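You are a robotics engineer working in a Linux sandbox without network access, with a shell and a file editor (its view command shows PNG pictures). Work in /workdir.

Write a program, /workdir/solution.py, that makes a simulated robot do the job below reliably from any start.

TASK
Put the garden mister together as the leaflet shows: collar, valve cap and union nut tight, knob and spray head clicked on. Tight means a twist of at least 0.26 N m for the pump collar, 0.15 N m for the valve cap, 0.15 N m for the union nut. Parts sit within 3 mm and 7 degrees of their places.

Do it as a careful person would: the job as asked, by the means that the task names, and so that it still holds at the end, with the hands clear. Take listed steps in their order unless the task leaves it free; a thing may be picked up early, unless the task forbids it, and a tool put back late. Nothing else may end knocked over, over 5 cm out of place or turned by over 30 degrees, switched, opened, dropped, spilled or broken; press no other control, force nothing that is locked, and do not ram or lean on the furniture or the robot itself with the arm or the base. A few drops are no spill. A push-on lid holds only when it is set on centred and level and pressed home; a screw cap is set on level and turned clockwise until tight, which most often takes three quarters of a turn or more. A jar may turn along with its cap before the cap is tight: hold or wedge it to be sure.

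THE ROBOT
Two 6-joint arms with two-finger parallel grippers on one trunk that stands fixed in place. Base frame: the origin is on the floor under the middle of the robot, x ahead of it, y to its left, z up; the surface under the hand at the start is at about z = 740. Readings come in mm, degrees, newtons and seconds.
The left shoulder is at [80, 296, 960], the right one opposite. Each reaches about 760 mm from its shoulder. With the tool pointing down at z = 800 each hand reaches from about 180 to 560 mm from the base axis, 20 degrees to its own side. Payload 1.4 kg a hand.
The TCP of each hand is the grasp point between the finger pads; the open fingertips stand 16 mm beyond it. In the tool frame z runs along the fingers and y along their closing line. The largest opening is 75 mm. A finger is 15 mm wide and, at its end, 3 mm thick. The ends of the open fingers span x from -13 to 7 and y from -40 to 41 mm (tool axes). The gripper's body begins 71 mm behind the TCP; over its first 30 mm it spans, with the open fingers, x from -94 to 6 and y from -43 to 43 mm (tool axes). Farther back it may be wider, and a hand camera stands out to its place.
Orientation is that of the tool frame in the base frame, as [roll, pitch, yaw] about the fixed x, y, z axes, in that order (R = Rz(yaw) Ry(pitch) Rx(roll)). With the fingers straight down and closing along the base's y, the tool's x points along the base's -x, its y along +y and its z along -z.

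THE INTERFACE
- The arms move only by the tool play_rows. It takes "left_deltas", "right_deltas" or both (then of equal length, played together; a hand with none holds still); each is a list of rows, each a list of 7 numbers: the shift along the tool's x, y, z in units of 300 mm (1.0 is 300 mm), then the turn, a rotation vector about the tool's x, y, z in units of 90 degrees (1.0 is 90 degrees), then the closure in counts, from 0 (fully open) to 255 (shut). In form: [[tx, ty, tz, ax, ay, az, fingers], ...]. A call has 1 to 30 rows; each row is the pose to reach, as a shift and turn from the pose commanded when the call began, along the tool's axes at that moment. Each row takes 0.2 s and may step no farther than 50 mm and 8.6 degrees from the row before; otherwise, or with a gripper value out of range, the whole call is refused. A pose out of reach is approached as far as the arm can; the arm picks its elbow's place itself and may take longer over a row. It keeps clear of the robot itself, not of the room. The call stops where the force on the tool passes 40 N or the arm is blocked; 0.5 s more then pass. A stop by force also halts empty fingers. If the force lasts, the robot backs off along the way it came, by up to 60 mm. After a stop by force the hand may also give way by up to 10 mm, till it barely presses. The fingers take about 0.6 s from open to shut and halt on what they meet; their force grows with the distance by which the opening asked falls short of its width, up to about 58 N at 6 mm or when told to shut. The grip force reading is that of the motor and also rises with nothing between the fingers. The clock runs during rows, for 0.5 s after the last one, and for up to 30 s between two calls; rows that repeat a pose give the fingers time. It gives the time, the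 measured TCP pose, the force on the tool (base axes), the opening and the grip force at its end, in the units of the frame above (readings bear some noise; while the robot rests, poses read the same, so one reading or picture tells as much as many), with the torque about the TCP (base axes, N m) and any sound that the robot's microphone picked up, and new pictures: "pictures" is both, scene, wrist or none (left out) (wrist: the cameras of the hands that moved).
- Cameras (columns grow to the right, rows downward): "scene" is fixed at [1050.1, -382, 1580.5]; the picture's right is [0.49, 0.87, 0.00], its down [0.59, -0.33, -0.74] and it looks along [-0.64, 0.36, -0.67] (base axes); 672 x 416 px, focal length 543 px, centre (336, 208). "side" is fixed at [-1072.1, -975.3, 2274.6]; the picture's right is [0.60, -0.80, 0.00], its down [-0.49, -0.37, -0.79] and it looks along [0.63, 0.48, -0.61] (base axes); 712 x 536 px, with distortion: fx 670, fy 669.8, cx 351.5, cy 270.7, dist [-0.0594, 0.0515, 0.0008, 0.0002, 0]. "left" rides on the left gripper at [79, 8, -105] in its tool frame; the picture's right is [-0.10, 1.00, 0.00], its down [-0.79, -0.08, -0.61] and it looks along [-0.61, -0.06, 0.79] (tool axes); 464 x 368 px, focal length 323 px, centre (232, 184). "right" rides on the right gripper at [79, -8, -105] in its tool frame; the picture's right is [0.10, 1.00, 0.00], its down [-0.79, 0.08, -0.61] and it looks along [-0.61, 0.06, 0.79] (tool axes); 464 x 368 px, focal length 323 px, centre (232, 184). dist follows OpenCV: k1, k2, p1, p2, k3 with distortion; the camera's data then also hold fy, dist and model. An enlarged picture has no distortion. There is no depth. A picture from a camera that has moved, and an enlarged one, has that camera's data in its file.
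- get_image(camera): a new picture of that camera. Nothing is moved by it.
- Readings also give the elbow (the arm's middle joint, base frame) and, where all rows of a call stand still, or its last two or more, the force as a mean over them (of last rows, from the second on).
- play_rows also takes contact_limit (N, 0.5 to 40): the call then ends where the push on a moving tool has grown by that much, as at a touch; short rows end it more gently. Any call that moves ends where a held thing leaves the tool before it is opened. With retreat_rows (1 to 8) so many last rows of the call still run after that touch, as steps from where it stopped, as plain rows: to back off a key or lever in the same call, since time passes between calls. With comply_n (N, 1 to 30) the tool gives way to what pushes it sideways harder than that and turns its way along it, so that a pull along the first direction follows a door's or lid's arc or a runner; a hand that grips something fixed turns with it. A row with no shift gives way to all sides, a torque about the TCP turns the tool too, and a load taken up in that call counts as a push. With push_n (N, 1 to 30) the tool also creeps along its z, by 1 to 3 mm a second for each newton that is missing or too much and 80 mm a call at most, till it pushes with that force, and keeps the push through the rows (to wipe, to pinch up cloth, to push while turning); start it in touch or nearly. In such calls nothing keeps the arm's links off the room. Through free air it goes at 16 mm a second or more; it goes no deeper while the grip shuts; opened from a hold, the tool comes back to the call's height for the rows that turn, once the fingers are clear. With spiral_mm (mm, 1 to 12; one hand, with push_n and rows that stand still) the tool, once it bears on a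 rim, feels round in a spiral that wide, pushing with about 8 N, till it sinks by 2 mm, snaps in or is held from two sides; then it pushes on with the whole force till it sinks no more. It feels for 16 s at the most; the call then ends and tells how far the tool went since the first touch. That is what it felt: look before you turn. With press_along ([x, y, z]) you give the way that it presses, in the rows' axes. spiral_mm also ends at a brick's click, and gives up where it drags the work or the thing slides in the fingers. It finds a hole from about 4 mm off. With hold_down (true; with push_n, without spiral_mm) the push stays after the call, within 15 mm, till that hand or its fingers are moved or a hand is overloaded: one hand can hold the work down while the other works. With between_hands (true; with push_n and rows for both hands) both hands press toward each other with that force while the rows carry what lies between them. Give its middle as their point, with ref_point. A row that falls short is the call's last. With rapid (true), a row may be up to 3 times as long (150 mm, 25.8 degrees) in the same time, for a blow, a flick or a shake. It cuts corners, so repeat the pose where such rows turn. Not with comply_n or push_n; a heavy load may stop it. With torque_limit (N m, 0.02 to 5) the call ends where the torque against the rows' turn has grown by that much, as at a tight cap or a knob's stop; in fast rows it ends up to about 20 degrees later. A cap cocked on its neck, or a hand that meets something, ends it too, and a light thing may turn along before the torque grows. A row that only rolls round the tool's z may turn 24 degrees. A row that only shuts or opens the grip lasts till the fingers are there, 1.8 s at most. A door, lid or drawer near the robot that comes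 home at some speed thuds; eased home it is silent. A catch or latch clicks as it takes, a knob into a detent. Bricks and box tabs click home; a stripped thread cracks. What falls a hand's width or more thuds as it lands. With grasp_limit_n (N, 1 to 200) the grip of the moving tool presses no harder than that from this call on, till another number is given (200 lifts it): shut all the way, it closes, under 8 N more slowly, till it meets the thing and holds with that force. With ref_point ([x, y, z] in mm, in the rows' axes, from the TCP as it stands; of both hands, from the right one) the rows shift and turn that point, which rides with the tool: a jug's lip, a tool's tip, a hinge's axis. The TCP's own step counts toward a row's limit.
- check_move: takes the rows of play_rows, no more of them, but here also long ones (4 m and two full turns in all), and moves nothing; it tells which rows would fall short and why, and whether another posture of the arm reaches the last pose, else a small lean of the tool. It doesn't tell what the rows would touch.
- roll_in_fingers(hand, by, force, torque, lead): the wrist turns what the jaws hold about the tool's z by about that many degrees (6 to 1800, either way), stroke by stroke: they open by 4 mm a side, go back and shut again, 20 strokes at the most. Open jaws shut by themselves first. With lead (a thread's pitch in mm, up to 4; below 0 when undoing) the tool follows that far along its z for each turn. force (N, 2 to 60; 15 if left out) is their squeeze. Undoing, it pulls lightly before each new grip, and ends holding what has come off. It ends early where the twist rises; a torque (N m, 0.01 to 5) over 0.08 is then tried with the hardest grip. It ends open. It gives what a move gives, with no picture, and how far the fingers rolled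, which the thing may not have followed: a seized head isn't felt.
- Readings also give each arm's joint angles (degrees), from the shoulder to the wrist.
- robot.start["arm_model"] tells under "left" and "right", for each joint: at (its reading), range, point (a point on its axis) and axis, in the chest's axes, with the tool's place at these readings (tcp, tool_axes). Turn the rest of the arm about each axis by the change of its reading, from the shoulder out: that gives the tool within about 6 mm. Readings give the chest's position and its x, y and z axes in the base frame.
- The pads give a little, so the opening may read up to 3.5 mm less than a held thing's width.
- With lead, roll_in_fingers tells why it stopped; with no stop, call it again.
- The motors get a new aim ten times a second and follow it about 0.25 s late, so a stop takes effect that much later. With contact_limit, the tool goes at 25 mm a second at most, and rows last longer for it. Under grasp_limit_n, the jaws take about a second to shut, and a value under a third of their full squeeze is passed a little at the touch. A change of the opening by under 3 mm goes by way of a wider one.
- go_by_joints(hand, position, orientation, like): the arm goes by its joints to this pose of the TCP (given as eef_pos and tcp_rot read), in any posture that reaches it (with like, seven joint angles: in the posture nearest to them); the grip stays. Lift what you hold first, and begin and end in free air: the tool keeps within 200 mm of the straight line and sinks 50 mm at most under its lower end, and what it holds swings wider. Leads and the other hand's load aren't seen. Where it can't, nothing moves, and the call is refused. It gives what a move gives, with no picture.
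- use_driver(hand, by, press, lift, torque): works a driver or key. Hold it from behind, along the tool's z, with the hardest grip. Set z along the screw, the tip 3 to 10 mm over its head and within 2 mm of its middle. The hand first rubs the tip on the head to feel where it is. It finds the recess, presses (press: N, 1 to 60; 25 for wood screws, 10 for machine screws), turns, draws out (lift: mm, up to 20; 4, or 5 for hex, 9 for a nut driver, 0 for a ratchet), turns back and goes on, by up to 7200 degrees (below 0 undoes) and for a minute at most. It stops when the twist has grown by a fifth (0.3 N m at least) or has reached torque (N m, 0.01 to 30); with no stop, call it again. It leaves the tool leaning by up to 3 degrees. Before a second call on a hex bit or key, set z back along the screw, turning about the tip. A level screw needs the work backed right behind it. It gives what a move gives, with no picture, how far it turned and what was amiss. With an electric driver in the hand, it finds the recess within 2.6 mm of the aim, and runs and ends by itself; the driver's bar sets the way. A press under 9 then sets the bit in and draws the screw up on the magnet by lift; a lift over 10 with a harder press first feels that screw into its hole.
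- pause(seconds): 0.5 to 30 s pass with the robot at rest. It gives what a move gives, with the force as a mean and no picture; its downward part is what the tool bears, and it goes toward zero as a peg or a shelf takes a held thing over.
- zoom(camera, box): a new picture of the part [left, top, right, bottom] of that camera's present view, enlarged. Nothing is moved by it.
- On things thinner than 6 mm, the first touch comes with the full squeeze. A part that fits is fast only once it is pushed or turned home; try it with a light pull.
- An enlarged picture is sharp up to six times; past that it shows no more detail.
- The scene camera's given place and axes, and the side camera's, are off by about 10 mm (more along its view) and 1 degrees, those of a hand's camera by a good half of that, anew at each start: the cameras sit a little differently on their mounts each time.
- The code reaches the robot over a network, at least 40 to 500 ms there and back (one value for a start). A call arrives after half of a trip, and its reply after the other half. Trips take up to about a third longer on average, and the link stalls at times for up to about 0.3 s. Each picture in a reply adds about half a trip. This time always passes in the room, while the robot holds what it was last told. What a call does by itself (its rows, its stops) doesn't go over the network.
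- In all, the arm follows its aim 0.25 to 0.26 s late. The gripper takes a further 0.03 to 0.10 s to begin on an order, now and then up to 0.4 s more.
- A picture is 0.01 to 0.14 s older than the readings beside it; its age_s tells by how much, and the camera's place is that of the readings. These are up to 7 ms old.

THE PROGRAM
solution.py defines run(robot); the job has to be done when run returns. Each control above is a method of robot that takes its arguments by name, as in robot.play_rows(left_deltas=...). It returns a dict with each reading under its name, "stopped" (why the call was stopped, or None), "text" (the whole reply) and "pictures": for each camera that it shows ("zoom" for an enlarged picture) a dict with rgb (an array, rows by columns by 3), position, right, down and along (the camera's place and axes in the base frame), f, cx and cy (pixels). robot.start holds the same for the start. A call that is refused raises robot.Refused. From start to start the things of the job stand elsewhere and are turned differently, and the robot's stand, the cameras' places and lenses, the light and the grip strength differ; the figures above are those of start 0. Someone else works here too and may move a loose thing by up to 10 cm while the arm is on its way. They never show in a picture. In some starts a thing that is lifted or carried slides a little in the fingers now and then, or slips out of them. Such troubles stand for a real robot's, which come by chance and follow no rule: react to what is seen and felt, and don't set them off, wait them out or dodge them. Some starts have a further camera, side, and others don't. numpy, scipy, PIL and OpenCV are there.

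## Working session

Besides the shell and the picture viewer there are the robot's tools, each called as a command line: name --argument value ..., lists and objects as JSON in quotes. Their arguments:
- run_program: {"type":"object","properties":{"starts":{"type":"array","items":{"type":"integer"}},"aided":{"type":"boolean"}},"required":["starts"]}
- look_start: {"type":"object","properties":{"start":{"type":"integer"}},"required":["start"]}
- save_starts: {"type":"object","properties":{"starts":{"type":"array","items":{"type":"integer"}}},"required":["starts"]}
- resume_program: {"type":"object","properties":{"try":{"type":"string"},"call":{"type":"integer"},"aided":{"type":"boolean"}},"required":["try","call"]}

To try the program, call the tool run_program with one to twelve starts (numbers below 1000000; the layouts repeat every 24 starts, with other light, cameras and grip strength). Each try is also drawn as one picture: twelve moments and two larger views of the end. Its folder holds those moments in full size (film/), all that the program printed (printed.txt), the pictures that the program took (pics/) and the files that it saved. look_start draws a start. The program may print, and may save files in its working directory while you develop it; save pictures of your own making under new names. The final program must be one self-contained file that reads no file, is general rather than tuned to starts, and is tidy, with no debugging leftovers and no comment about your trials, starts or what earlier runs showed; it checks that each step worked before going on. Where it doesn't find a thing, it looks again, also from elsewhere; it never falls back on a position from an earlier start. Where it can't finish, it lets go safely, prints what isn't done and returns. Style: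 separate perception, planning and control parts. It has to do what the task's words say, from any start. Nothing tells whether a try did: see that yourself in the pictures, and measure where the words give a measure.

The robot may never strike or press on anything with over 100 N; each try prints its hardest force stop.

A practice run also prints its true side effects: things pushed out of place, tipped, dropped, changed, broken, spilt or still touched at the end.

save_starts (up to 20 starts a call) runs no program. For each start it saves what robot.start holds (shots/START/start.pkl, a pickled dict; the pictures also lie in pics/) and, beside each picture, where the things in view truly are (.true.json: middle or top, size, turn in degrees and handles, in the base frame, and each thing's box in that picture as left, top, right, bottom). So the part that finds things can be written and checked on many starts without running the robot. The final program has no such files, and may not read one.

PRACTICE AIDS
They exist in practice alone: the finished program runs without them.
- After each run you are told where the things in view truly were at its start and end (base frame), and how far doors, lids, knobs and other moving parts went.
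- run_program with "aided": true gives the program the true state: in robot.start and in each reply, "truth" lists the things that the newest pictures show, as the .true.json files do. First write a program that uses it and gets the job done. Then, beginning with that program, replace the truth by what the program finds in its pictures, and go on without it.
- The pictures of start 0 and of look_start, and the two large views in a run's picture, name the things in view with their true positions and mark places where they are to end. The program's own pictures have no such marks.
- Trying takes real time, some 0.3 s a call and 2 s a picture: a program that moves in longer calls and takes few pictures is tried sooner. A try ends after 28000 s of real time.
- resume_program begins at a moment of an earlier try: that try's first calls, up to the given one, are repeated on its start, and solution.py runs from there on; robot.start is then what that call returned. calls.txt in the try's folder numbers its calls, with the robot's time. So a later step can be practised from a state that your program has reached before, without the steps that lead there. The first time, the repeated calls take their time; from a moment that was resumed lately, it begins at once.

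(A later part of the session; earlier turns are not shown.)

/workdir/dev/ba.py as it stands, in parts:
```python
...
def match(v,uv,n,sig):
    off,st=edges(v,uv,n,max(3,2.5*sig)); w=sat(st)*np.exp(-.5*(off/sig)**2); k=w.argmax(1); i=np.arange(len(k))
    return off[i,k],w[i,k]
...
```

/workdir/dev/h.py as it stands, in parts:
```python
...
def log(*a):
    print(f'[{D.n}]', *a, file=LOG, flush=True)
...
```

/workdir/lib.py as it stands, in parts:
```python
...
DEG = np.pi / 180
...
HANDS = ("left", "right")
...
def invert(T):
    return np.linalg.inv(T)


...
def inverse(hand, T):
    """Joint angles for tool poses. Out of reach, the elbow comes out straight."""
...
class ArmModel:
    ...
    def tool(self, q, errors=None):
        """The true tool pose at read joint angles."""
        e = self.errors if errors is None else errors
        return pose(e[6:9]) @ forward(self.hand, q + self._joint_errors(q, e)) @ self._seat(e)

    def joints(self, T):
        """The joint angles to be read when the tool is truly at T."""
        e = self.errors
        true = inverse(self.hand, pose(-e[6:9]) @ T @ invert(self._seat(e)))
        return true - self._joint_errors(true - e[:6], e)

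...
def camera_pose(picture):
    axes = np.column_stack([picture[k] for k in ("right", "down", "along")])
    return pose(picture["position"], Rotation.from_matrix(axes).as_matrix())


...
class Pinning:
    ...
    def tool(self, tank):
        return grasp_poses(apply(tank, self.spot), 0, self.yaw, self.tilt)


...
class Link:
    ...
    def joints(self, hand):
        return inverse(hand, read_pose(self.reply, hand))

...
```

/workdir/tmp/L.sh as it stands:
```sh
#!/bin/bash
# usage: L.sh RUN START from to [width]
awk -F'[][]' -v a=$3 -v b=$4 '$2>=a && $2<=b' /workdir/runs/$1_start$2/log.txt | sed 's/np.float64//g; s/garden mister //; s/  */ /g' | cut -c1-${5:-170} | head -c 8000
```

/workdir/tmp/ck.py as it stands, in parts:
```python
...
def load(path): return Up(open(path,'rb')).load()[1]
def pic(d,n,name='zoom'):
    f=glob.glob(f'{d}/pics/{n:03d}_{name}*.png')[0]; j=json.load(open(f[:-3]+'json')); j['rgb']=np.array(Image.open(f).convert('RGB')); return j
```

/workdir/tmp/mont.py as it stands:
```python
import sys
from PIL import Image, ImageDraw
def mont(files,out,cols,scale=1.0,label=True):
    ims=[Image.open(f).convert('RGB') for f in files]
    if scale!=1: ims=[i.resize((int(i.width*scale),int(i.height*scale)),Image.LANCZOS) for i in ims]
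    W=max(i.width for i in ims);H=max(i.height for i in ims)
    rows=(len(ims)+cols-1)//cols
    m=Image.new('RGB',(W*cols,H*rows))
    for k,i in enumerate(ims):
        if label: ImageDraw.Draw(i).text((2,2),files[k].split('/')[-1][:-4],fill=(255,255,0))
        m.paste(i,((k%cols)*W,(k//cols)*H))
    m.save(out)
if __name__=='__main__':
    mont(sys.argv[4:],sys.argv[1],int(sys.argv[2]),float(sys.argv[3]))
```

```bash
cd /workdir; sed -n '/^GRIP_DOUBT/,$p' src/f_scene.py; grep -n "GRIP_DOUBT\s*=\|SLIDE_DOUBT\s*=" src/*.py
```

```text
GRIP_DOUBT = np.r_[2, 0.4, 2, np.array([0.7, 3, 0.7]) * DEG]  # of a part in the fingers, as a twist in the tool's axes
SLIDE_DOUBT = np.r_[5, 1.5, 5, np.array([5, 12, 9]) * DEG]


class Alignment:
    """How a held part truly lies to a spot on the mister.

    The unknowns are three twists: of the holding arm and of the watching arm about the spot, and of the part in the
    fingers about its foot. Each camera ties the held part to the mister across its line of sight.
    """

    def __init__(self, hand, spot, kind, grip):
        self.hand, self.spot, self.kind, self.first_grip = hand, spot, kind, grip
        to_part = np.kron(np.eye(2), grip[:3, :3].T) @ carry(PINCH, grip[:3, 3])
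        in_fingers = to_part @ np.diag(np.square(GRIP_DOUBT)) @ to_part.T
        in_fingers[5, 5] += (3 * DEG if kind.marks else 0) ** 2
        self.doubts = [spread(3.5, 0.4 * DEG, 2, 1.2 * DEG)] * 2 + [in_fingers]
        self.state, self.covariance = np.zeros(18), np.zeros((18, 18))
        self.loosen(1, 1, 1)

    def loosen(self, *shares):
        """Goes on from what is known now, with these shares of the first doubt added to the three twists."""
        self.covariance = self.covariance + block_diag(*(share ** 2 * doubt for share, doubt in zip(shares, self.doubts)))
        self.prior, self.evidence = invert(self.covariance) @ np.column_stack([np.eye(18), self.state]), {}

    def effect(self, hand, tool=None):
        """How the unknowns move the mister in a hand's picture; given the holding tool's pose, the held part."""
        effect = np.kron([[-1.0, 0, 0] if hand == self.hand else [0, -1.0, 0]], np.eye(6))
        if tool is not None:
            T = tool @ self.grip
            effect[:, :6] += np.eye(6)
            effect[:, 12:] = carry(T[:3, 3], self.spot) @ np.kron(np.eye(2), T[:3, :3])
        return effect

    def doubt(self, tool):
        """How unsure the part's place over the spot is, in the worst direction."""
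        effect = (self.effect(self.hand, tool) - self.effect(self.hand))[:2]
        return np.sqrt(np.linalg.eigvalsh(effect @ self.covariance @ effect.T).max())

    def motion(self, twist):
        return moved(pose(self.spot), twist) @ pose(-self.spot)

    @property
    def grip(self):
        return self.first_grip @ moved(pose(), self.state[12:])

    def part(self, tool):
        """Where the held part is when the arm's model has the tool at that pose."""
        return self.motion(self.state[:6]) @ tool @ self.grip

    def tool_for(self, T):
        """The opposite: the tool pose that brings the held part to T."""
        return invert(self.motion(self.state[:6])) @ T @ invert(self.grip)

    def seen_by(self, hand):
        """What carries a true pose to where that hand's camera sees it."""
        return invert(self.motion(self.state[:6] if hand == self.hand else self.state[6:12]))

    def take_in(self, label, view, mister, tool):
        """Sights the mister and the held part in a view; a later view with the same label replaces it.

        Returns how well each of the two was seen, which is 0 if not at all.
        """
        found = []
        for of_part in (False, True):
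            bodies = [Body(body.pieces, self.seen_by(view.hand) @ body.pose) for body in (mister, self.kind.body(self.part(tool)))]
            effect, body = self.effect(view.hand, tool if of_part else None), bodies.pop(of_part).about(self.spot)
            seen = sight(view, body, 1.5 * effect @ self.covariance @ effect.T + spread(0.8, 0.3 * DEG), bodies)
            found.append(seen.quality if seen and seen.quality > (0.38 * self.kind.clarity if of_part else 0.33) else 0)
            self.evidence.pop((label, view.hand, of_part), None)
            if found[-1]:
                covariance, ray = invert(seen.information + invert(spread(100, 1))), self.spot - view.eye
                twist = effect @ self.state + twist_between(body.pose, seen.pose) + covariance @ seen.pull
                covariance = covariance + spread(0.12 + 70 / view.f, 0.4 * DEG) + block_diag(np.outer(ray, ray) * 1e-4, 0, 0, 0)
                self.evidence[label, view.hand, of_part] = effect.T @ invert(covariance) @ np.column_stack([effect, twist])
            total = sum(self.evidence.values(), self.prior)
            self.covariance = invert(total[:, :18])
            self.state = self.covariance @ total[:, 18]
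        return found


src/f_scene.py:245:GRIP_DOUBT = np.r_[2, 0.4, 2, np.array([0.7, 3, 0.7]) * DEG]  # of a part in the fingers, as a twist in the tool's axes
src/f_scene.py:246:SLIDE_DOUBT = np.r_[5, 1.5, 5, np.array([5, 12, 9]) * DEG]
```

```bash
cd /workdir; for s in 5; do echo "--- $s"; grep -E "=====|TROUBLE|SEARCH|PUTDOWN|MOVED|FAILED|!!|SEAT" runs/035_start$s/log.txt | grep -v "changed by as much" | sed 's/valve //g; s/pump //g; s/\.0,/,/g; s/\.0\]/]/g' | cut -c1-160 | head -72; done
```

```text
--- 5
[50] ===== pin ('right', 45, 0, -1.7, True) at [ 632.9 -510.   759. ] tilt 0 true ([643, -506, 759], [740, 778], -40, 0) 1s
[67] TROUBLE injected drop ([631, -501, 759], [740, 778], -40, 0)
[78] SEARCH ['pin'] missing [] 5 calls 6s true ([631, -501, 759], [740, 778], -40, 0)
[78] ===== pin ('right', 45, 0, -1.7, True) at [ 621.6 -504.7  758.9] tilt 0 true ([631, -501, 759], [740, 778], -40, 0) 1s
[116] SEAT pin 0.78/0.4 [-0.3  0.8  2. ] true 0.0 0 
[116] ===== spring ('left', 45, 0, -2.4, True) at [ 279.1 -272.4  749.4] tilt 0 true ([291, -270, 750], [740, 760], -66, 0) 1s
[121] MOVED spring [291, -270, 750] -> [297, -300, 750] tilt 0
[125] TROUBLE the spring is not where it was ([297, -300, 750], [740, 760], -66, 0)
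[132] SEARCH ['spring'] missing [] 6 calls 5s true ([297, -300, 750], [740, 760], -66, 0)
[132] ===== spring ('left', 45, 0, -2.9, True) at [ 289.6 -312.9  749.8] tilt 0 true ([297, -300, 750], [740, 760], -66, 0) 2s
[425] TROUBLE the spring does not go in ([569, 66, 885], [874, 895], -65, 9)
[614] SEAT spring 0.37/0.3 [-0.5  0.1 -8.8] true -4.6 90 
[614] ===== cap ('left', 40, 0, -1.4, True) at [366.2 -52.5 750.5] tilt 0 true ([378, -52, 751], [740, 761], -44, 0) 1s
[625]   !! stopped in row 10 (left hand): the held thing left the tool; the commanded pose is now the measured one []
[625] TROUBLE the left arm was stopped on its way ([328, 20, 751], [740, 761], 155, 180)
[637] SEARCH ['cap'] missing [] 6 calls 7s true ([328, 20, 751], [740, 761], 155, 180)
[637] ===== cap ('left', 154, 0, -17.4, False) at [315.7  23.3 752.5] tilt 179 true ([328, 20, 751], [740, 761], 155, 180) 1s
[652] PUTDOWN left [ 394.8 -291.   761.8] tilt 100
[681] SEARCH ['cap'] missing [] 20 calls 23s true ([411, -296, 759], [740, 777], -150, 90)
[681] ===== cap ('right', 78, 0, -2.4, True) at [ 401.4 -300.1  756.9] tilt 88 true ([411, -296, 759], [740, 777], -150, 90) 1s
[694]   !! None ['heard: thud']
[697] TROUBLE injected drop ([1086, -328, 749], [733, 765], 177, 90)
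[767] SEARCH ['cap'] missing ['cap'] 64 calls 107s true ([1086, -328, 749], [733, 765], 177, 90)
[767] TROUBLE the cap is nowhere to be seen ([1086, -328, 749], [733, 765], 177, 90)
[827] SEARCH ['cap'] missing ['cap'] 60 calls 89s true ([1086, -328, 749], [733, 765], 177, 90)
[827] TROUBLE the cap is nowhere to be seen ([1086, -328, 749], [733, 765], 177, 90)
[889] SEARCH ['cap'] missing ['cap'] 62 calls 89s true ([1086, -328, 749], [733, 765], 177, 90)
[889] TROUBLE the cap is nowhere to be seen ([1086, -328, 749], [733, 765], 177, 90)
[950] SEARCH ['cap'] missing ['cap'] 61 calls 96s true ([1086, -328, 749], [733, 765], 177, 90)
[950] TROUBLE the cap is nowhere to be seen ([1086, -328, 749], [733, 765], 177, 90)
[1012] SEARCH ['cap'] missing ['cap'] 62 calls 94s true ([1086, -328, 749], [733, 765], 177, 90)
[1012] TROUBLE the cap is nowhere to be seen ([1086, -328, 749], [733, 765], 177, 90)
[1012] TROUBLE the cap could not be fitted ([1086, -328, 749], [733, 765], 177, 90)
[1012] FAILED cap .py", line 2812, in <lambda>
[1012] ===== dip tube ('right', 30, 0, -1.8, True) at [ 573.1 -271.   801.9] tilt 0 true ([585, -271, 802], [744, 861], -90, 0) 1s
[1031]   !! stopped in row 3 (right hand): the force on the tool passed its limit at 40 N (the readings are from after the stop); the commanded pose is now the 
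[1031] TROUBLE the right arm was stopped ([529, -80, 916], [857, 976], -44, 8)
[1062] SEAT dip tube 0.59/0.7 [-0.9  0.2  1.5] true 0.2 0 
[1062] ===== riser pipe ('right', 30, 0, -1, True) at [ 456.8 -223.6  780.5] tilt 0 true ([469, -224, 781], [744, 818], -166, 0) 0s
[1077] TROUBLE injected drop ([507, -222, 756], [743, 770], 178, 85)
[1087] SEARCH ['riser pipe'] missing [] 5 calls 6s true ([507, -222, 756], [743, 770], 178, 85)
[1087] ===== riser pipe ('right', 92, 0, -12.9, False) at [ 495.9 -219.4  748.9] tilt 92 true ([507, -222, 756], [743, 770], 178, 85) 3s
[1099] PUTDOWN right [ 378.3 -111.7  750.1] tilt 94
[1111] SEARCH ['riser pipe'] missing [] 3 calls 3s true ([373, -82, 747], [733, 761], -171, 94)
[1111] ===== riser pipe ('right', 74, 0, -2, True) at [359.4 -79.  750.3] tilt 94 true ([373, -82, 747], [733, 761], -171, 94) 1s
[1144] SEAT riser pipe 0.80/0.9 [-0.1  0.4  0. ] true 0.4 0 
[1144] ===== union nut ('right', 35, 0, -1.2, True) at [ 535.5 -326.4  756.4] tilt 0 true ([548, -324, 757], [744, 769], 173, 0) 0s
[1186] SEAT union nut 0.68/0.9 [-3.1  1.6  6.1] true 5.1 0 
[1190] SEAT union nut 0.70/0.1 None true 5.1 0 
[1194] SEAT union nut 0.67/0.1 [-0.   0.1  3.6] true 5.1 0 
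[1194] ===== neck seal ('left', 40, 0, -2.2, True) at [326.3 278.9 748.5] tilt 0 true ([337, 277, 748], [744, 753], -16, 0) 3s
[1240] SEAT neck seal 0.44/1.0 None true -0.4 0 
[1244] SEAT neck seal 0.59/1.0 [-0.1  0.5  0.3] true -0.4 0 
[1244] ===== barrel ('left', 40, 0, -2.6, True) at [604.1 221.7 793.7] tilt 0 true ([614, 220, 794], [744, 844], -152, 0) 2s
[1260] TROUBLE injected drop ([559, 247, 766], [727, 805], -120, 85)
[1295] SEARCH ['barrel'] missing [] 30 calls 67s true ([559, 247, 766], [727, 805], -120, 85)
[1295] ===== barrel ('left', 44, 0, -7.7, False) at [548.2 249.4 764.5] tilt 84 true ([559, 247, 766], [727, 805], -120, 85) 3s
[1307] PUTDOWN left [340. 100. 740.] tilt 0
[1318] ===== barrel ('left', 40, 0, -2.6, True) at [339.2  96.1 789.7] tilt 0 true ([350, 94, 790], [740, 840], -78, 0) 2s
[1352] SEAT barrel 0.69/0.6 [ 0.2 -1.2 -0.7] true -0.4 0 
[1352] ===== plunger ('left', 55, 0, -1.9, True) at [445.6 301.5 811.4] tilt 0 true ([456, 299, 811], [744, 879], 176, 0) 1s
[1366] TROUBLE injected drop ([455, 300, 811], [744, 879], 175, 0)
[1385] SEARCH ['plunger'] missing [] 14 calls 43s true ([455, 300, 811], [744, 879], 175, 0)
[1385] ===== plunger ('left', 55, 0, -1.9, True) at [444.7 301.9 811.5] tilt 0 true ([455, 300, 811], [744, 879], 175, 0) 1s
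[1416]   !! None ['right hand out of reach, approached as far as the arm can: row 1 (row 1: the arm would meet the other arm; short by 11.0 mm and 3.0 degrees)'
[1418] TROUBLE the right arm was stopped on its way ([563, -13, 969], [901, 1037], 116, 1)
[1457] SEAT plunger 0.53/0.3 [ 0.  -0.5 -1.3] true -0.5 0 
[1457] ===== guide bush ('left', 45, 0, -2, True) at [383.   24.6 751.7] tilt 0 true ([394, 22, 752], [740, 764], -152, 0) 1s
[1505] SEAT guide bush 0.64/0.8 [-0.1 -0.5 -0.1] true -0.6 0 
[1505] ===== collar ('left', 45, 0, -1.7, True) at [504.4 395.7 758.6] tilt 0 true ([515, 393, 759], [744, 774], 64, 0) 1s
[1598] SEAT collar 0.75/0.7 [-0.7 -1.6  7.3] true 7.7 0 
[1598] ===== spray head ('right', 35, 0, -1.3, True) at [ 382.7 -404.7  758.9] tilt 0 true ([406, -398, 759], [744, 774], 117, 0) 0s
```

```bash
cd /workdir; cat > tmp/slides.py <<'EOF'
import re, glob, sys, numpy as np
for f in sorted(glob.glob('runs/03[1-9]_start*/log.txt')):
    out=[]; n=0
    for l in open(f):
        if '=====' in l: n+=1
        m=re.match(r'\[(\d+)\]\s+load (\w+ \w+) (\S+) (\S+) \[([^\]]*)\] \[([^\]]*)\] w (\S+) true \(\[.*\], \[.*\], (\S+), (\d+)\)', l)
        if m:
            sh=np.array(m[5].split(),float); ro=np.array(m[6].split(),float)
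            if np.linalg.norm(sh)>3.5 or np.linalg.norm(ro)>4.5 or (3<int(m[9])<60): out.append(f"{m[1]}:{m[2].split()[-1]} {np.linalg.norm(sh):.0f}mm {ro.round().astype(int).tolist()} T{m[9]}")
        if 'held thing left' in l: out.append('OUT@'+l.split()[0])
    print(f[5:-8], n, '|', '; '.join(out))
EOF
python3 tmp/slides.py | cut -c1-420
```

```text
031_start2 1 | 
031_start3 13 | 
031_start5 12 | 
031_start7 2 | 
032_start0 17 | 60:pin 5mm [0, 0, 0] T1; 107:spring 5mm [0, 0, 0] T0; 212:tube 4mm [0, 5, 0] T0; 215:tube 1mm [0, -4, 0] T4; 347:seal 1mm [3, 2, -4] T5
032_start1 16 | 108:spring 0mm [0, 0, 0] T4; 230:tube 1mm [0, 6, 0] T9; 234:tube 1mm [0, 0, 0] T5; OUT@[661]; 708:head 4mm [0, 1, -2] T1; 730:head 1mm [5, -1, 4] T1
032_start10 4 | 103:spring 5mm [0, -1, 0] T1; 228:tube 0mm [0, 4, 0] T5; 267:tube 1mm [0, 7, 0] T4; 270:tube 1mm [0, -4, 0] T4; 331:tube 2mm [0, 5, 0] T5
032_start6 12 | 63:pin 0mm [0, 0, 0] T4; 95:spring 4mm [0, -5, 0] T0; 98:spring 0mm [0, -1, 0] T5
033_start1 10 | 58:pin 1mm [0, 1, 0] T4; 597:seal 2mm [2, 2, -5] T7; OUT@[598]; 1236:plunger 5mm [0, 0, 0] T2
033_start10 16 | 62:pin 4mm [0, -7, 0] T1; 118:spring 1mm [0, 0, 0] T5; 590:seal 1mm [-3, 2, 4] T5
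033_start6 13 | 62:pin 5mm [0, 1, 0] T1; 99:spring 5mm [0, -4, 0] T0; 102:spring 1mm [0, -2, 0] T4; 392:tube 0mm [0, 2, 0] T5; 669:seal 2mm [-2, 0, 3] T4
033_start7 13 | 60:pin 0mm [0, -6, 0] T0; 63:pin 1mm [-1, -2, 0] T7; 87:spring 4mm [1, -4, 0] T0; 90:spring 0mm [0, 0, 0] T5; 1162:head 1mm [0, 0, 0] T9; 1165:head 0mm [0, 0, 0] T10
035_start1 26 | 62:pin 1mm [0, 0, 0] T4; 286:pipe 4mm [0, -1, 0] T1; 646:collar 5mm [0, -2, 0] T2; OUT@[748]; OUT@[775]
035_start10 22 | 113:pin 6mm [0, 0, -1] T95
035_start3 22 | 60:pin 4mm [0, -10, 4] T1; 63:pin 1mm [0, 1, 0] T10; 171:cap 4mm [1, -1, -1] T0; 425:seal 2mm [2, 4, -5] T5; 460:barrel 3mm [-1, 15, -2] T6
035_start5 28 | 430:spring 5mm [0, 1, 0] T9; 434:spring 2mm [0, 2, 0] T9; OUT@[625]; 1028:tube 1mm [1, 2, 0] T4; 1036:tube 2mm [-1, 2, 0] T5; 1099:pipe 4mm [0, -4, -2] T84; 1206:seal 1mm [-2, -1, 4] T4
```

```bash
cd /workdir; tmp/L.sh 035 5 133 200 190 | grep -v hint | head -24;  tmp/L.sh 035 5 1013 1032 190 | grep -v hint | head -20
```

```text
[134] inspect left valve spring [ 289.6 -312.9 740.1] 0.40/1.0 [-2.6 2.3 -0. ]
[136] inspect left valve spring [ 287.1 -310.5 740.1] 0.32/1.0 REJECT
[138] inspect left valve spring [ 287.1 -310.5 740.1] 0.36/1.0 [ 2.7 -4.8 -0.3]
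[143] grip left 10.6 {'grasp_limit_n': 12} 9.8 [-1.4 0.6 -0.3]
[145] load valve spring 0.50/0.6 0.48/0.6 [-1.1 -0.6 -2.6] [ 0.5 3.1 -0.5] w 10.6 true ([294.0, -299.0, 774.0], [764.0, 785.0], -69.0, 1)
[147] WATCH valve spring ['right', 'left'] None
[148] load valve spring 0.57/0.5 0.59/0.6 [-2.1 -0.4 1.3] [ 0.5 3. -0.6] w 10.6 true ([571.0, 67.0, 926.0], [916.0, 937.0], -64.0, 3)
[149] align None right 0.53/0.4 0.41/0.2 [ 4.2 2.9 4.4 0. 0.1 -0. ] [-0.4 -1.5 -2.9 0.1 -0.3 -0.2] [-0.4 1. 4.3 2.3 0.8 0.1]
[150] align None left 0.54/1.0 none [-0.3 0.5 -1.7 0.3 0.1 0.8] [-0.1 -1. -3.3 0.1 -0.3 -0.2] [-0. 0. 11.4 2.6 0.9 0.1]
[153] align 899.6 right 0.61/0.3 0.33/0.4 [-0.3 0.6 -1.7 0.3 -0. 0.8] [ 0. -0.8 -4.6 -0.2 -0. 0. ] [ 0.4 -0.7 11.5 2.1 0.6 0.1]
[154] align 899.6 left 0.54/0.6 0.56/0.3 [-1. -1.2 -2.6 0.4 -0.1 0.9] [-0.2 -1.2 -4.3 -0.2 -0. 0. ] [ 0.2 -0. 13.2 2.2 0.6 0.1]
[159] align 899.6 right 0.66/0.3 0.31/0.4 [-1.1 -0.9 -2.6 0.4 -0. 0.9] [-0.1 -1.1 -4.5 -0.2 -0. 0.1] [-0.1 0.5 13.2 2.5 0.7 -0. ]
[160] align 899.6 left 0.55/0.5 0.48/0.3 [ 0.2 -0.6 -2.4 0.4 -0.1 1. ] [-0.5 -1.6 -4. -0.2 0.1 0.1] [-0.8 0.7 13.3 2.6 1. -0. ]
[165] feel sink 149 short 0.5 doubt 0.47 F [-1.2 0.1 0.3] M [0.02, 0.01, 0.0] w 10.6 g 9.5
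[170] align 878.8 right 0.57/0.3 0.33/0.5 [ 0.1 -0.2 -2.2 0.2 -0.4 1. ] [-0.8 -0.9 -4.6 -0.2 0.4 0.3] [-0.4 0.4 13.4 2.8 1.5 -0. ]
[171] align 878.8 left 0.54/0.6 0.54/0.2 [-0.5 0.2 -1.7 0.2 -0.4 1.1] [-1.2 -1.4 -4.1 -0.3 0.5 0.3] [-0.5 -0.7 13.6 2.8 1.7 -0.1]
[176] align 878.8 right 0.54/0.3 0.35/0.5 [-0.5 0.2 -1.7 0.2 -0.4 1.1] [-1.3 -1.6 -4. -0.3 0.6 0.4] [-0.4 -0.6 13.6 3.3 1.7 -0.3]
[177] align 878.8 left 0.50/0.6 0.53/0.3 [-0.7 0.2 -1.5 0.2 -0.4 0.9] [-1.5 -1.9 -3.7 -0.3 0.7 0.4] [-0.7 -1.1 13.9 3.4 1.8 -0.3]
[182] align 878.8 right 0.53/0.3 0.32/0.5 [-0.6 0.1 -1.5 0.1 -0.5 0.9] [-1.4 -1.8 -3.8 -0.2 0.8 0.4] [-0.6 -1.3 13.9 4. 2. -0.5]
[183] align 878.8 left 0.40/0.5 0.55/0.2 [-1.2 1.5 -1.1 -0. -0.5 1. ] [-1.1 -1.4 -4.2 -0.2 0.7 0.5] [ 0.3 -2.2 12.8 4. 1.9 -0.5]
[188] align 878.8 right 0.54/0.3 0.31/0.5 [-1.3 1.6 -1. -0.1 -0.6 1. ] [-1.1 -1.4 -4.3 -0.1 0.8 0.4] [ 0.6 -2.4 12.8 4.3 2.3 -0.6]
[189] align 878.8 left 0.46/0.5 0.62/0.3 [-1.7 3.7 -0.2 0.1 -0.6 1. ] [-1. -1.3 -4.3 -0.1 0.8 0.4] [ 1.2 -4.4 12. 4.1 2.3 -0.6]
[194] !! stopped in row 5 (left hand): the force on the tool changed by as much as was asked; the commanded pose now lies on the row's line, as far along as the tool got []
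[194] feel sink 129 short 14.2 doubt 0.36 F [-0.1 1. 0.6] M [-0.03, -0.02, 0.0] w 10.4 g 8.1
[1014] inspect right dip tube [ 573.1 -271. 743.8] 0.84/0.8 [ 1. -0.3 0.9]
[1016] inspect right dip tube [ 573.9 -271.5 744.7] 0.81/0.9 [-0.1 0.5 -0.3]
[1022] grip right 16.8 {'grasp_limit_n': 25} 20.8 [-0.1 -0.1 2.6]
[1024] load dip tube 0.86/0.7 0.86/0.7 [ 0.4 0.1 -0.6] [-0.2 -1. 0.1] w 16.8 true ([586.0, -271.0, 843.0], [785.0, 902.0], -87.0, 0)
[1027] WATCH dip tube ['left', 'right'] None
[1028] load dip tube 0.78/0.7 0.79/0.7 [-0.3 -0.3 0.5] [ 0.8 2.1 -0.4] w 16.8 true ([534.0, -82.0, 940.0], [881.0, 999.0], -44.0, 4)
[1029] align None left 0.52/0.8 0.71/0.6 [-5.6 -1.4 0.3 0. -0.1 -0. ] [ 0.7 2.5 -3.5 0.3 0. 0.1] [-5.1 -0.4 0.3 -0.1 1.8 0. ]
[1030] align None right 0.37/0.7 0.75/0.7 [-11.5 -7.2 -3.1 -0.2 0.2 0.2] [ 0.1 2.5 -3.7 0.3 -0.5 -0.1] [ 1.3 0. 1.2 0.1 -0.3 0. ]
[1031] !! stopped in row 3 (right hand): the force on the tool passed its limit at 40 N (the readings are from after the stop); the commanded pose is now the measured one ['stops so far: 1, 
[1031] TROUBLE the right arm was stopped ([529.0, -80.0, 916.0], [857.0, 976.0], -44.0, 8)
```

```bash
cd /workdir; rm -f tmp/v.png; R=runs/035_start5/ov; python3 tmp/mont.py tmp/v.png 4 0.7 $R/0148_*.jpg $R/0149_*.jpg $R/0150_*.jpg $R/0153_*.jpg $R/0154_*.jpg $R/1029_*.jpg $R/1030_*.jpg $R/0138_*.jpg
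```

```text
(no output)
```

View /workdir/tmp/v.png

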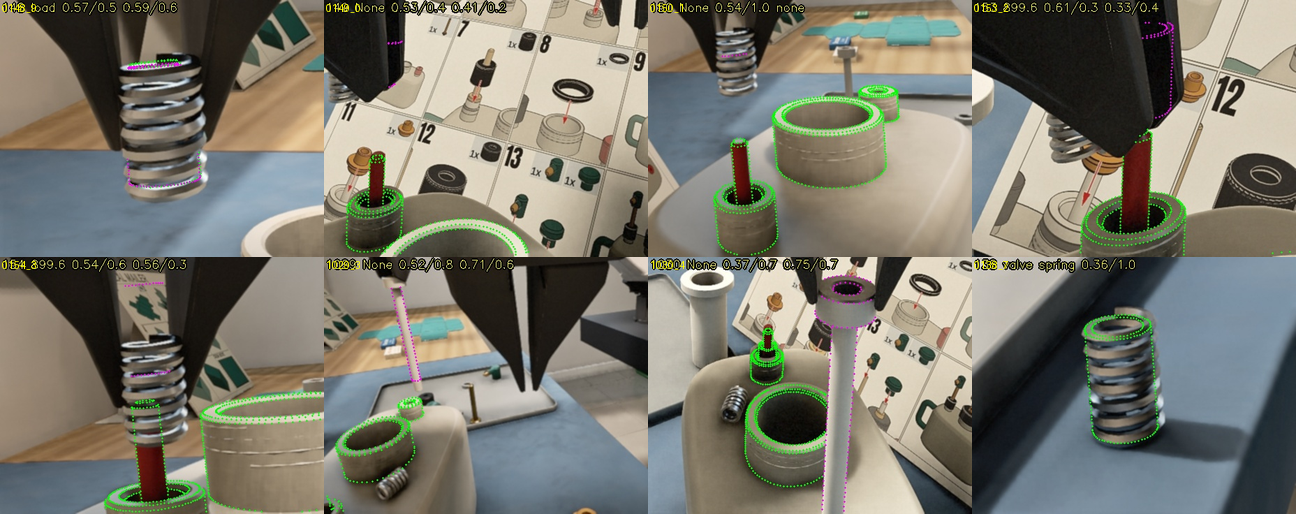

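```bash
cd /workdir; tmp/L.sh 035 5 1032 1062 190 | grep -v hint | head -20; sed -n '1022,1037p' runs/035_start5/calls.txt | tr '\n' ';'; ls runs/035_start5/ | head -30; sed -n '1,/^GRIP_DOUBT/p' src/f_scene.py
```

```text
[1035] inspect left tank [551.3 -9.9 740. ] 0.61/0.9 [-0.5 0.4 3.5]
[1036] load dip tube 0.74/0.7 0.75/0.7 [1.2 0.2 1.5] [-0.7 2. 0.4] w 16.8 true ([526.0, -81.0, 946.0], [887.0, 1005.0], -43.0, 5)
[1039] WATCH dip tube ['left', 'right'] None
[1040] load dip tube 0.76/0.7 0.75/0.7 [-0.1 -0. 0.2] [ 0. 0.2 -0. ] w 16.8 true ([540.0, -74.0, 956.0], [897.0, 1015.0], -43.0, 2)
[1041] align None left 0.54/1.0 0.78/0.9 [ 0.2 2.7 -2.4 -0. 0.1 -0. ] [-1. 1.6 -2. 0.2 -0.1 0. ] [-2.1 0.4 -2.4 0.2 1.3 -0. ]
[1042] align None right 0.60/0.6 0.76/0.7 [-2.2 4.8 -3.1 -0.6 0.2 -0. ] [-1.2 2.3 -1.6 0.2 -0.2 0.1] [-1.1 -0.1 -0.4 -0. 0.7 -0. ]
[1047] align 878.8 left 0.70/0.3 0.89/0.1 [-2.1 4.6 -2.8 -0.7 0.2 0. ] [-1.4 2.3 -1.9 0.3 -0.2 0. ] [-0.4 -0.1 -0.1 -0. 0.7 -0.3]
[1048] align 878.8 right 0.59/0.1 0.97/0.1 [-2.2 4.9 -2.5 -0.5 0.5 -0.1] [-1.4 2.4 -1.9 0.3 -0.2 0. ] [-0.4 0.1 -0.1 0. 0.7 -0.3]
[1051] align 878.8 left 0.69/0.3 0.80/0.1 [-2.2 4.8 -2.4 -0.5 0.5 -0. ] [-1.6 2.7 -1.7 0.4 -0.2 0. ] [-0.4 0.1 0.1 0. 0.6 -0.2]
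[1052] align 878.8 right 0.68/0.1 0.97/0.1 [-2.1 4.5 -2.7 -0.4 0.5 -0.1] [-1.5 2.5 -1.8 0.4 -0.2 0. ] [-0.4 -0.2 0.2 -0.1 0.7 -0.2]
[1057] feel sink 129 short 0.4 doubt 0.40 F [2.7 1.4 0.7] M [0.01, 0.01, 0.01] w 16.8 g 26.5
[1058] feel sink 25 short 2.5 doubt 0.39 F [ 1.4 -0.1 1.6] M [0.01, 0.0, -0.01] w 16.8 g 25.7
[1061] inspect right tank [551.3 -8.7 740. ] 0.45/0.8 [ 1.3 -2.9 2.3]
[1062] SEAT dip tube 0.59/0.7 [-0.9 0.2 1.5] true 0.2 0 
[1062] DONE dip tube 85s clock 1567.0 tank ([556.0, -38.0, 811.0], 73.0) 
[1062] checkpoint tube
[1062] ===== riser pipe ('right', 30, 0, -1.0, True) at [ 456.8 -223.6 780.5] tilt 0 true ([469.0, -224.0, 781.0], [744.0, 818.0], -166.0, 0) 0s
1022 1503.9 s play_rows;1023 1505.8 s play_rows;1024 1506.0 s zoom;1025 1510.0 s play_rows;1026 1517.6 s play_rows;1027 1518.7 s play_rows;1028 1518.9 s zoom;1029 1519.2 s zoom;1030 1519.7 s zoom;1031 1521.4 s play_rows;1032 1523.0 s play_rows;1033 1524.5 s play_rows;1034 1529.4 s play_rows;1035 1529.5 s zoom;1036 1530.0 s zoom;1037 1534.9 s play_rows;calls.txt
ck_barrel.pkl
ck_bush.pkl
ck_collar.pkl
ck_fail_cap.pkl
ck_fail_knob.pkl
ck_head.pkl
ck_nut.pkl
ck_pin.pkl
ck_pipe.pkl
ck_plunger.pkl
ck_seal.pkl
ck_spring.pkl
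ck_survey.pkl
ck_tube.pkl
film
film.png
log.txt
ov
pics
printed.txt
solution.py
# ======================================================================================
# Perception: the map of the parts, and the arms' errors that go with it
# ======================================================================================


@dataclass(eq=False)
class Landmark:
    """A loose part at one place: x, y, z of its foot and its turn, and its attitude if it has fallen over."""

    kind: Kind
    state: np.ndarray
    attitude: np.ndarray

    @property
    def pose(self):
        return pose(self.state[:3], about(2, self.state[3]) @ self.attitude)



class Measurement:
    """A sighting in the camera's own axes, with weights that allow for the play in the arm."""

    def __init__(self, landmark, sighting):
        view = sighting.view
        self.landmark, self.hand, self.joints = landmark, view.hand, view.joints
        self.pose = invert(view.camera) @ sighting.pose
        to_camera = np.kron(np.eye(2), view.camera[:3, :3].T)
        covariance = invert(sighting.information + invert(spread(100, 1)))
        self.offset = to_camera @ covariance @ sighting.pull
        ray = self.pose[:3, 3]
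        play = spread(0.7 + 0.002 * np.linalg.norm(ray), 0.5 * DEG)
        play[:3, :3] += 0.008 ** 2 * np.outer(ray, ray)
        self.weights = invert(np.linalg.cholesky(to_camera @ covariance @ to_camera.T + play))


class Scene:
    """Where the loose parts stand. Every sighting also sharpens the models of the arms."""

    def __init__(self):
        self.arms = {hand: ArmModel(hand) for hand in HANDS}
        self.loose = {}
        self.measurements = []
        self.trays, self.socket_tray, self.leaflet = [], None, None
        self.fitted = {}
        self.lost_at = None
        self.arm_margin = 26.0  # the gap to keep between the arms; it grows where the robot wants more

    def tray_level(self, point):
        return TRAY_Z if any((abs(apply(invert(T), point[:3])[:2]) < TRAY_SIZE / 2).all() for T in self.trays) else TABLE_Z

    def floor(self, point):
        """The height of the tank, tray or table under a point."""
        on_tank = point[2] > TABLE_Z + TANK_TOP / 2 and (abs(apply(invert(self.tank), point)[:2]) < [100, 60]).all()
        return TABLE_Z + TANK_TOP if on_tank else self.tray_level(point)

    def overhang(self, points):
        """How far points lie outside of what is sure to be table: it reaches at least from tray to tray."""
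        corners = np.concatenate([apply(T, box(*np.outer(TRAY_SIZE, [-0.5, 0.5]), [0])) for T in self.trays])
        sides = ConvexHull(corners[:, :2]).equations
        return (points[..., :2] @ sides[:, :2].T + sides[:, 2]).max(-1)

    def place(self, kind, T):
        turn = bearing(T[:3, 0]) if kind.marks else 0
        self.loose[kind] = Landmark(kind, np.append(T[:3, 3], turn), np.eye(3) if stands(T) else about(2, -turn) @ T[:3, :3])

    @property
    def tank(self):
        return self.loose[TANK].pose

    def poses(self):
        """All parts that are not in a hand, by kind."""
        return {**{kind: mark.pose for kind, mark in self.loose.items()},
                **{kind: self.tank @ seat for kind, seat in self.fitted.items()}}

    def mister(self, without=None):
        """The tank with what has been fitted to it."""
        return Body(TANK.body(pose()).pieces + [(shape, seat @ T) for kind, seat in self.fitted.items() if kind is not without
                                                for shape, T in kind.body(pose()).pieces], self.tank)

    def top_ring(self, port, below=np.inf):
        """Points, in the tank's axes, just around the highest rim at a port."""
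        shapes = [(kind.shape, seat[2, 3]) for kind, seat in self.fitted.items() if abs(seat[0, 3] - port) < 5]
        rims = np.concatenate([shape.profile + [0, height] for shape, height in shapes + [(PORTS[port], 0)]])
        rims = rims[rims[:, 1] < below]
        top = rims[:, 1].max()
        return [port, 0, top + 0.5] + rims[rims[:, 1] > top - 2, 0].max() * heading(np.arange(12) * np.pi / 6)

    def lose(self, kind, near):
        self.loose.pop(kind, None)
        self.lost_at = near

    def forget(self, kind):
        """Drops a part from the map, with the measurements that may not have been of it."""
        mark = self.loose.pop(kind, None)
        self.measurements = [m for m in self.measurements if m.landmark is not mark]

    def note(self, kind, sighting):
        """Keeps the sighting of a part that stands on the table."""
        mark = self.loose[kind]
        if stands(mark.pose) and mark.state[2] < TRAY_Z + 15:
            self.measurements.append(Measurement(mark, sighting))

    def camera(self, hand, joints):
        return self.arms[hand].tool(joints) @ self.arms[hand].mount

    def solve(self, rounds=4, views=()):
        """Adjusts the arms' errors and the landmarks to all measurements, giving outliers little weight."""
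        data = self.measurements
        marks = list(dict.fromkeys(m.landmark for m in data))
        mark_of = np.array([marks.index(m.landmark) for m in data])
        hand_of = np.array([HANDS.index(m.hand) for m in data])
        joints, seen, offsets, weights = (np.array([getattr(m, key) for m in data])
                                          for key in ("joints", "pose", "offset", "weights"))
        errors, states = np.array([self.arms[h].errors for h in HANDS]), np.array([m.state for m in marks])
        spreads = [[50, 50, 0.6 if self.trays or m.kind is TANK else 2.2, 0.2 if m.kind.marks else 1e-4] for m in marks]
        stiffness = np.concatenate([ArmModel.ERROR_SPREAD] * 2 + spreads) ** -2.0
        floors = np.array([self.tray_level(m.state) if self.trays else foot_level(m.kind) for m in marks])

        def residuals(errors, states):
            cameras = np.empty((len(data), 4, 4))
            for i, arm in enumerate(self.arms.values()):
                cameras[hand_of == i] = arm.tool(joints[hand_of == i], errors[i]) @ arm.mount
            expected = invert(cameras) @ pose(states[:, :3], about(2, states[:, 3]))[mark_of]
            return np.einsum("nij,nj->ni", weights, twist_between(seen, expected) - offsets)

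        for _ in range(rounds):
            r, rows = residuals(errors, states), np.arange(len(data))
            J = np.zeros((len(data), 6, len(stiffness)))
            for i, nudge in enumerate(np.eye(errors.shape[1]) * 1e-5):
                J[rows, :, hand_of * len(nudge) + i] = (residuals(errors + nudge, states) - r) * 1e5
            for i, nudge in enumerate(np.eye(4) * 1e-5):
                J[rows, :, errors.size + mark_of * 4 + i] = (residuals(errors, states + nudge) - r) * 1e5
            misfit = (r ** 2).sum(1)
            trust = np.repeat(1 / (1 + misfit / max(9, 2 * np.median(misfit))), 6)
            J = J.reshape(len(trust), -1)
            off = np.concatenate([(errors - ArmModel.USUAL_ERRORS).ravel(), np.outer(states[:, 2] - floors, [0, 0, 1, 0]).ravel()])
            step = np.linalg.solve((J.T * trust) @ J + np.diag(stiffness), -J.T @ (trust * r.ravel()) - stiffness * off)
            errors = errors + step[:errors.size].reshape(errors.shape)
            states = states + step[errors.size:].reshape(states.shape)
        for arm, e in zip(self.arms.values(), errors):
            arm.errors = e
        for mark, state in zip(marks, states):
            mark.state = state
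        for view in views:
            view.move_to(self.camera(view.hand, view.joints))


def picture_prior(view, kind, T, doubt):
    """The covariance of a pose that was read off this picture, with the camera's pose in doubt by that angle."""
    centre = apply(T, kind.centre)
    ray = centre - view.eye
    prior = spread(0.004 * np.linalg.norm(ray), doubt, spin=4 * DEG if kind.marks else 1e-3)
    prior[:3, :3] += (0.01 + 0.6 * doubt) ** 2 * np.outer(ray, ray)
    lever = carry(centre, T[:3, 3])
    return lever @ prior @ lever.T


def resting_prior(kind, T, shift):
    """The covariance of a pose on a floor. A fallen part may have rolled, or lean on something."""
    if stands(T):
        return spread(shift, 0.5 * DEG, 1.2, 1.2 * shift * DEG if kind.marks else 1e-3)
    lever = carry(apply(T, kind.centre), T[:3, 3])
    return lever @ spread(shift, min(shift, 3) * DEG, 1.8, 1.2 * shift * DEG) @ lever.T


class Hint:
    """A place where one picture suggests a part. It follows the picture's camera when that is corrected."""

    def __init__(self, kind, score, view, T):
        self.kind, self.score, self.view, self.first_pose, self.local = kind, score, view, T, invert(view.camera) @ T
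        self.floor = T[2, 3] - kind.clearing(tilt_of(T), 0)

    @property
    def middle(self):
        ray = self.view.camera[:3, :3] @ apply(self.local, self.kind.centre)
        return self.view.eye + ray * (apply(self.first_pose, self.kind.centre) - self.view.eye)[2] / ray[2]

    @property
    def pose(self):
        T = levelled(self.view.camera @ self.local, self.first_pose, self.kind.centre)
        return shifted(T, self.middle - apply(T, self.kind.centre))

    def rivals(self, hint):
        """Whether another hint reads the same spot of the same picture as the same kind of part."""
        rays = unit(np.array([self.middle, hint.middle]) - self.view.eye)
        return hint.kind is self.kind and hint.view is self.view and np.linalg.norm(rays[0] - rays[1]) < self.kind.radius / 250


def hints_in(finder, kinds, tank=None):
    """Hints of parts that stand on the table. Given the tank's pose, also of fallen ones, there and on the tank."""
    places = [{}] if tank is None else [{}, dict(near=tank[:3, 3], within=95, floor=TABLE_Z + TANK_TOP)]
    return [Hint(kind, score, finder.view, T) for kind in kinds for tilt in (kind.rests if tank is not None else [0])
            for place in places for score, T in finder.find(kind, tilt=tilt * DEG, **place) if score > 0.3]


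def unexplained(hints, body, cloud=np.zeros((0, 3))):
    """The hints that neither lie behind a body nor within the footprint of its points."""
    return [hint for hint in hints if not body.blocks(hint.view.eye, hint.middle[None])[0]
            and (np.linalg.norm((cloud[cloud[:, 2] > hint.floor + 3] - hint.middle)[:, :2], axis=1) > 7).all()]


def likeliest(hints, radius):
    """The hint that most speaks for. The spring glints like many things, so it comes last."""
    middles = np.array([hint.middle for hint in hints])
    kinds, views = (np.array([id(getattr(hint, key)) for hint in hints]) for key in ("kind", "view"))
    ranges = np.linalg.norm(middles - [hint.view.eye for hint in hints], axis=1)
    weights = np.array([max(hint.score - (0.5 if hint.kind is TANK else 0.3), 0.01) ** 2 * (0.05 if hint.kind is SPRING else 1)
                        for hint in hints]) * ramp(ranges, 850, 200).clip(0.02)
    agree = (np.linalg.norm(middles - middles[:, None], axis=-1) < radius) & (kinds == kinds[:, None])
    return hints[(sum((agree * weights)[:, views == view].max(1) for view in np.unique(views)) + weights).argmax()]


def left_open(hints, kind, T):
    """The hints that still count once a part is known to be at T."""
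    return unexplained([hint for hint in hints if hint.kind is not kind], kind.body(T), apply(T, kind.cloud))


def note_everywhere(scene, kind, finders, radius, doubt):
    """Notes a placed part in all pictures that show it."""
    for finder in finders:
        for score, T in finder.find(kind, scene.loose[kind].state, radius, 1):
            if score > (0.6 if kind is TANK else 0.35 + 0.003 * radius):
                seen = sight(finder.view, kind.body(T), picture_prior(finder.view, kind, T, doubt))
                if seen and seen.quality > 0.4:
                    scene.note(kind, seen)


def calibrate(scene, finders, hints):
    """Fits the arms' errors to the likeliest places of the parts, and finds the furniture."""
    for radius, doubt in ((45, 3 * DEG), (18, 1 * DEG)):
        scene.loose, scene.measurements, rest = {}, [], hints
        while rest:
            best = likeliest(rest, radius)
            scene.place(best.kind, best.pose)
            note_everywhere(scene, best.kind, finders, radius, doubt)
            rest = left_open(rest, best.kind, best.pose)
        if TANK not in scene.loose or len(scene.measurements) < 8:
            raise Trouble("too few parts show in the pictures")
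        scene.solve(10, [finder.view for finder in finders])
        scene.trays, scene.leaflet = find_furniture(finders, scene.loose[TANK].state)
        hints = unexplained(hints, Body([(LEAFLET, pose())], scene.leaflet))
    scene.socket_tray = scene.trays[1]


GRIP_DOUBT = np.r_[2, 0.4, 2, np.array([0.7, 3, 0.7]) * DEG]  # of a part in the fingers, as a twist in the tool's axes
```

```bash
cd /workdir; ls runs/035_start5/pics | tail -3; ls runs/035_start5/pics | wc -l; cat src/g_room.py | sed -n '/^def detour/,$p'; cat src/c_arm.py | sed -n '/^def bent/,/^class Arm/p'
```

```text
997_right.png
999_right.json
999_right.png
1398
def bent(hand, q, force):
    """The aims with which the soft joints, held at q, make the fingers push with a force."""
    pinch = apply(forward(hand, q[..., None, :] + 1e-5 * np.eye(7, 6)), PINCH)
    levers = (pinch[..., :6, :] - pinch[..., 6:, :]) / 1e-5
    return q + (levers * force[..., None, :]).sum(-1) / JOINT_STIFFNESS


def nominal_mount(hand):
    """The hand camera (right, down, along) in the tool frame."""
    s = outward(hand)
    axes = np.array([[-0.098 * s, 0.9952, 0], [-0.7871, -0.0774 * s, -0.612], [-0.6091, -0.06 * s, 0.7908]]).T
    return pose([79.4, 8 * s, -105], Rotation.from_matrix(axes).as_matrix())


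def finger_points(points, side, opening):
    points = np.array(points, float)
    points[:, 1] = side * (points[:, 1] + opening / 2)
    return points


def hand_pieces(hand, opening):
    """Corner points of the convex pieces of a hand, in the tool frame, fingers first."""
    pieces = [finger_points(p, side, opening) for p in FINGER_PIECES for side in (-1, 1)]
    return pieces + [box(*ranges) for ranges in HAND_BOXES] + [apply(nominal_mount(hand), CAMERA_HOUSING)]


class ArmModel:
```

```bash
cd /workdir; cat src/g_room.py | sed -n '/^class Room/,$p'; cat tmp/ck.py; python3 - <<'EOF'
import json,glob
for n in (1024,1028,1030,1036,1040):
    for f in glob.glob(f'/workdir/runs/035_start5/pics/{n}_*.json'):
        if 'true' in f: continue
        d=json.load(open(f)); print(f[-20:], d['position'], d['along'])
EOF
```

```text
class Room:
    """What an arm has to keep clear of: the table, the things on it, and points of the other arm."""

    def __init__(self, scene, without=(), other_arm=np.zeros((0, 3)), arm_margin=None):
        parts = [apply(T, kind.cloud) for kind, T in scene.poses().items() if kind not in without]
        self.scene, self.arms, self.other_arm, self.arm_margin = scene, scene.arms, other_arm, arm_margin or scene.arm_margin
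        self.points = np.concatenate([furniture_cloud(scene)] + parts)
        self.tall = self.points[(self.points[:, 2] > 800) & (self.points[:, 0] > 170)][::3]

    def clearance(self, solids, joints):
        """The least gap, up to 30 mm, at each of some joint angles."""
        joints = np.atleast_2d(joints)
        poses, gaps = self.arms[solids.hand].tool(joints), []
        for T, bones in zip(poses, skeleton(solids.hand, joints)):
            local, gap = invert(T), solids.lowest(T) - TRAY_Z
            for points, tall, margin in ((self.points, self.tall, 0), (self.other_arm, self.other_arm, self.arm_margin)):
                gap = min(gap, solids.gap(apply(local, points)) - margin)
                for a, b in zip(bones[1:-1], bones[2:]) if len(tall) else ():
                    nearest = a + np.clip((tall - a) @ (b - a) / ((b - a) @ (b - a)), 0, 1)[:, None] * (b - a)
                    gap = min(gap, np.sqrt(((tall - nearest) ** 2).sum(1).min()) - LINK_RADIUS - margin)
            gaps.append(min(gap, 30))
        return np.array(gaps)


def stance(hand, azimuth, reach, height, turn=0, tilt=15):
    """A tool pose given about the arm's base, in degrees that count towards the arm's own side."""
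    side = outward(hand) * DEG
    position = arm_base(hand) * [1, 1, 0] + reach * heading(azimuth * side) + height * UP
    return pose(position, hand_rotation((azimuth + turn) * side, tilt * DEG))


def parked(hand):
    return inverse(hand, stance(hand, 35, 280, 1040))


def plan_route(room, solids, start, goal, loaded):
    """Stops on a way by the joints. The gap it keeps grows with the distance from either end.

    A load is carried over the table and no higher than need be.
    """
    arm = room.arms[solids.hand]
    ends, end_gaps = arm.tool(np.array([start, goal]))[:, :3, 3], room.clearance(solids, [start, goal])

    def free(stops):
        for a, b in zip(stops[:-1], stops[1:]):
            joints = np.linspace(a, b, int(abs(b - a).max() / (1.5 * DEG)) + 2)
            away = np.linalg.norm(arm.tool(joints)[:, None, :3, 3] - ends, axis=-1)
            needed = np.minimum((np.minimum(end_gaps, 8) + 0.15 * away).min(1), 18) - 1.5
            if any((room.clearance(solids, joints[k::4]) < needed[k::4]).any() for k in range(min(4, len(joints)))):
                return False
        return True

    def raised(q, fraction):
        return q + fraction * (inverse(solids.hand, stance(solids.hand, 0, 300, 1090)) - q) * [0, 1, 1, 1, 1, 0]

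    def lifted(q, height):
        T = shifted(arm.tool(q), height * UP)
        return [arm.joints(T)] if height and arm.slack(T, stretch=True) > 0 else []

    def detour(stops):
        joints = np.concatenate([np.linspace(a, b, 10) for a, b in zip([start, *stops], [*stops, goal])])
        points = arm.tool(joints)[:, :3, 3]
        return (np.linalg.norm(np.diff(joints, axis=0), axis=1).sum() / DEG + points[:, 2].max()
                + 5 * np.maximum(room.scene.overhang(points) + 20, 0).max())

    rng, climb = np.random.default_rng(0), ends[1, 2] - ends[0, 2]
    routes = [[]] + [lifted(start, max(climb, 0) + a) + lifted(goal, max(-climb, 0) + b)
                     for a, b in ((0, 0), (40, 0), (0, 40), (40, 40), (90, 90))]
    routes += [[raised(start, a), raised(goal, b)] for a, b in sorted(
        ((a, b) for a in (0, 0.2, 0.4, 0.7, 1) for b in (0, 0.2, 0.4, 0.7, 1) if a + b), key=sum)]
    routes += [[np.clip(raised(q, rng.random()) + rng.normal(0, 12 * DEG, 6), JOINT_LOW + 0.1, JOINT_HIGH - 0.1)
                for q in (start, goal)] for _ in range(80)]
    if loaded:
        routes += [[np.clip(raised(start + t * (goal - start), 0.4 * rng.random()) + rng.normal(0, 9 * DEG, 6), JOINT_LOW + 0.1,
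                            JOINT_HIGH - 0.1) for t in (0.2, 0.8)] for _ in range(120)]
        routes.sort(key=detour)
    for stops in routes:
        if free([start, *stops, goal]):
            return [*stops, goal]
    raise Trouble("there is no free way for the arm")


import sys,os,json,pickle,io,re,glob,time
sys.path.insert(0,'/workdir')
from lib import *
import lib
from PIL import Image
np.set_printoptions(suppress=True,linewidth=200,precision=1)
class Up(pickle.Unpickler):
    def persistent_load(s,p): return None if p[0]=='robot' else KINDS[p[1]] if p[0]=='kind' else STEPS[p[1]] if p[0]=='step' else getattr(lib,p[1])
def load(path): return Up(open(path,'rb')).load()[1]
def pic(d,n,name='zoom'):
    f=glob.glob(f'{d}/pics/{n:03d}_{name}*.png')[0]; j=json.load(open(f[:-3]+'json')); j['rgb']=np.array(Image.open(f).convert('RGB')); return j
```

```bash
cd /workdir; ls runs/035_start5/pics | grep -E "^10(2|3|4)" | tr '\n' ' '; cat > tmp/t40.py <<'EOF'
from ck import *
d='/workdir/runs/035_start5'
job=load(d+'/ck_fail_cap.pkl'); L=job.link; sc=job.scene
print('aims-joints',{h:((L.aims[h]-L.joints(h))/DEG).round(1) for h in HANDS}, 'pushes',L.pushes, 'margin', sc.arm_margin)
def q(n):
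    p=pic(d,n); return inverse('right', camera_pose(p)@invert(L.given_mount['right']))
for n in (1014,1016,1024,1028,1030,1036,1040):
    print(n,(q(n)/DEG).round(1), sc.arms['right'].tool(q(n))[:3,3])
EOF
cd tmp; python3 t40.py
```

```text
1021_right.json 1021_right.png 1023_right.json 1023_right.png 1025_left.json 1025_left.png 1027_left.json 1027_left.png 1029_right.json 1029_right.png 1031_right.json 1031_right.png 1033_left.json 1033_left.png 1034_zoom.json 1034_zoom.png 1035_zoom.json 1035_zoom.png 1037_left.json 1037_left.png 1039_right.json 1039_right.png 1041_left.json 1041_left.png 1043_left.json 1043_left.png 1045_right.json 1045_right.png 1047_left.json 1047_left.png 1049_left.json 1049_left.png aims-joints {'left': array([ 0. ,  0.1, -0. ,  0.1,  0.1,  0. ]), 'right': array([0., 0., 0., 0., 0., 0.])} pushes {'left': array([0., 0., 0.]), 'right': array([0., 0., 0.])} margin 26.0Traceback (most recent call last):
  File "/workdir/tmp/t40.py", line 8, in <module>
    print(n,(q(n)/DEG).round(1), sc.arms['right'].tool(q(n))[:3,3])
             ~^^^
  File "/workdir/tmp/t40.py", line 6, in q
    p=pic(d,n); return inverse('right', camera_pose(p)@invert(L.given_mount['right']))
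  File "/workdir/tmp/ck.py", line 11, in pic
    f=glob.glob(f'{d}/pics/{n:03d}_{name}*.png')[0]; j=json.load(open(f[:-3]+'json')); j['rgb']=np.array(Image.open(f).convert('RGB')); return j
      ~~~~~~~~~~~~~~~~~~~~~~~~~~~~~~~~~~~~~~~~~~^^^
IndexError: list index out of range
```

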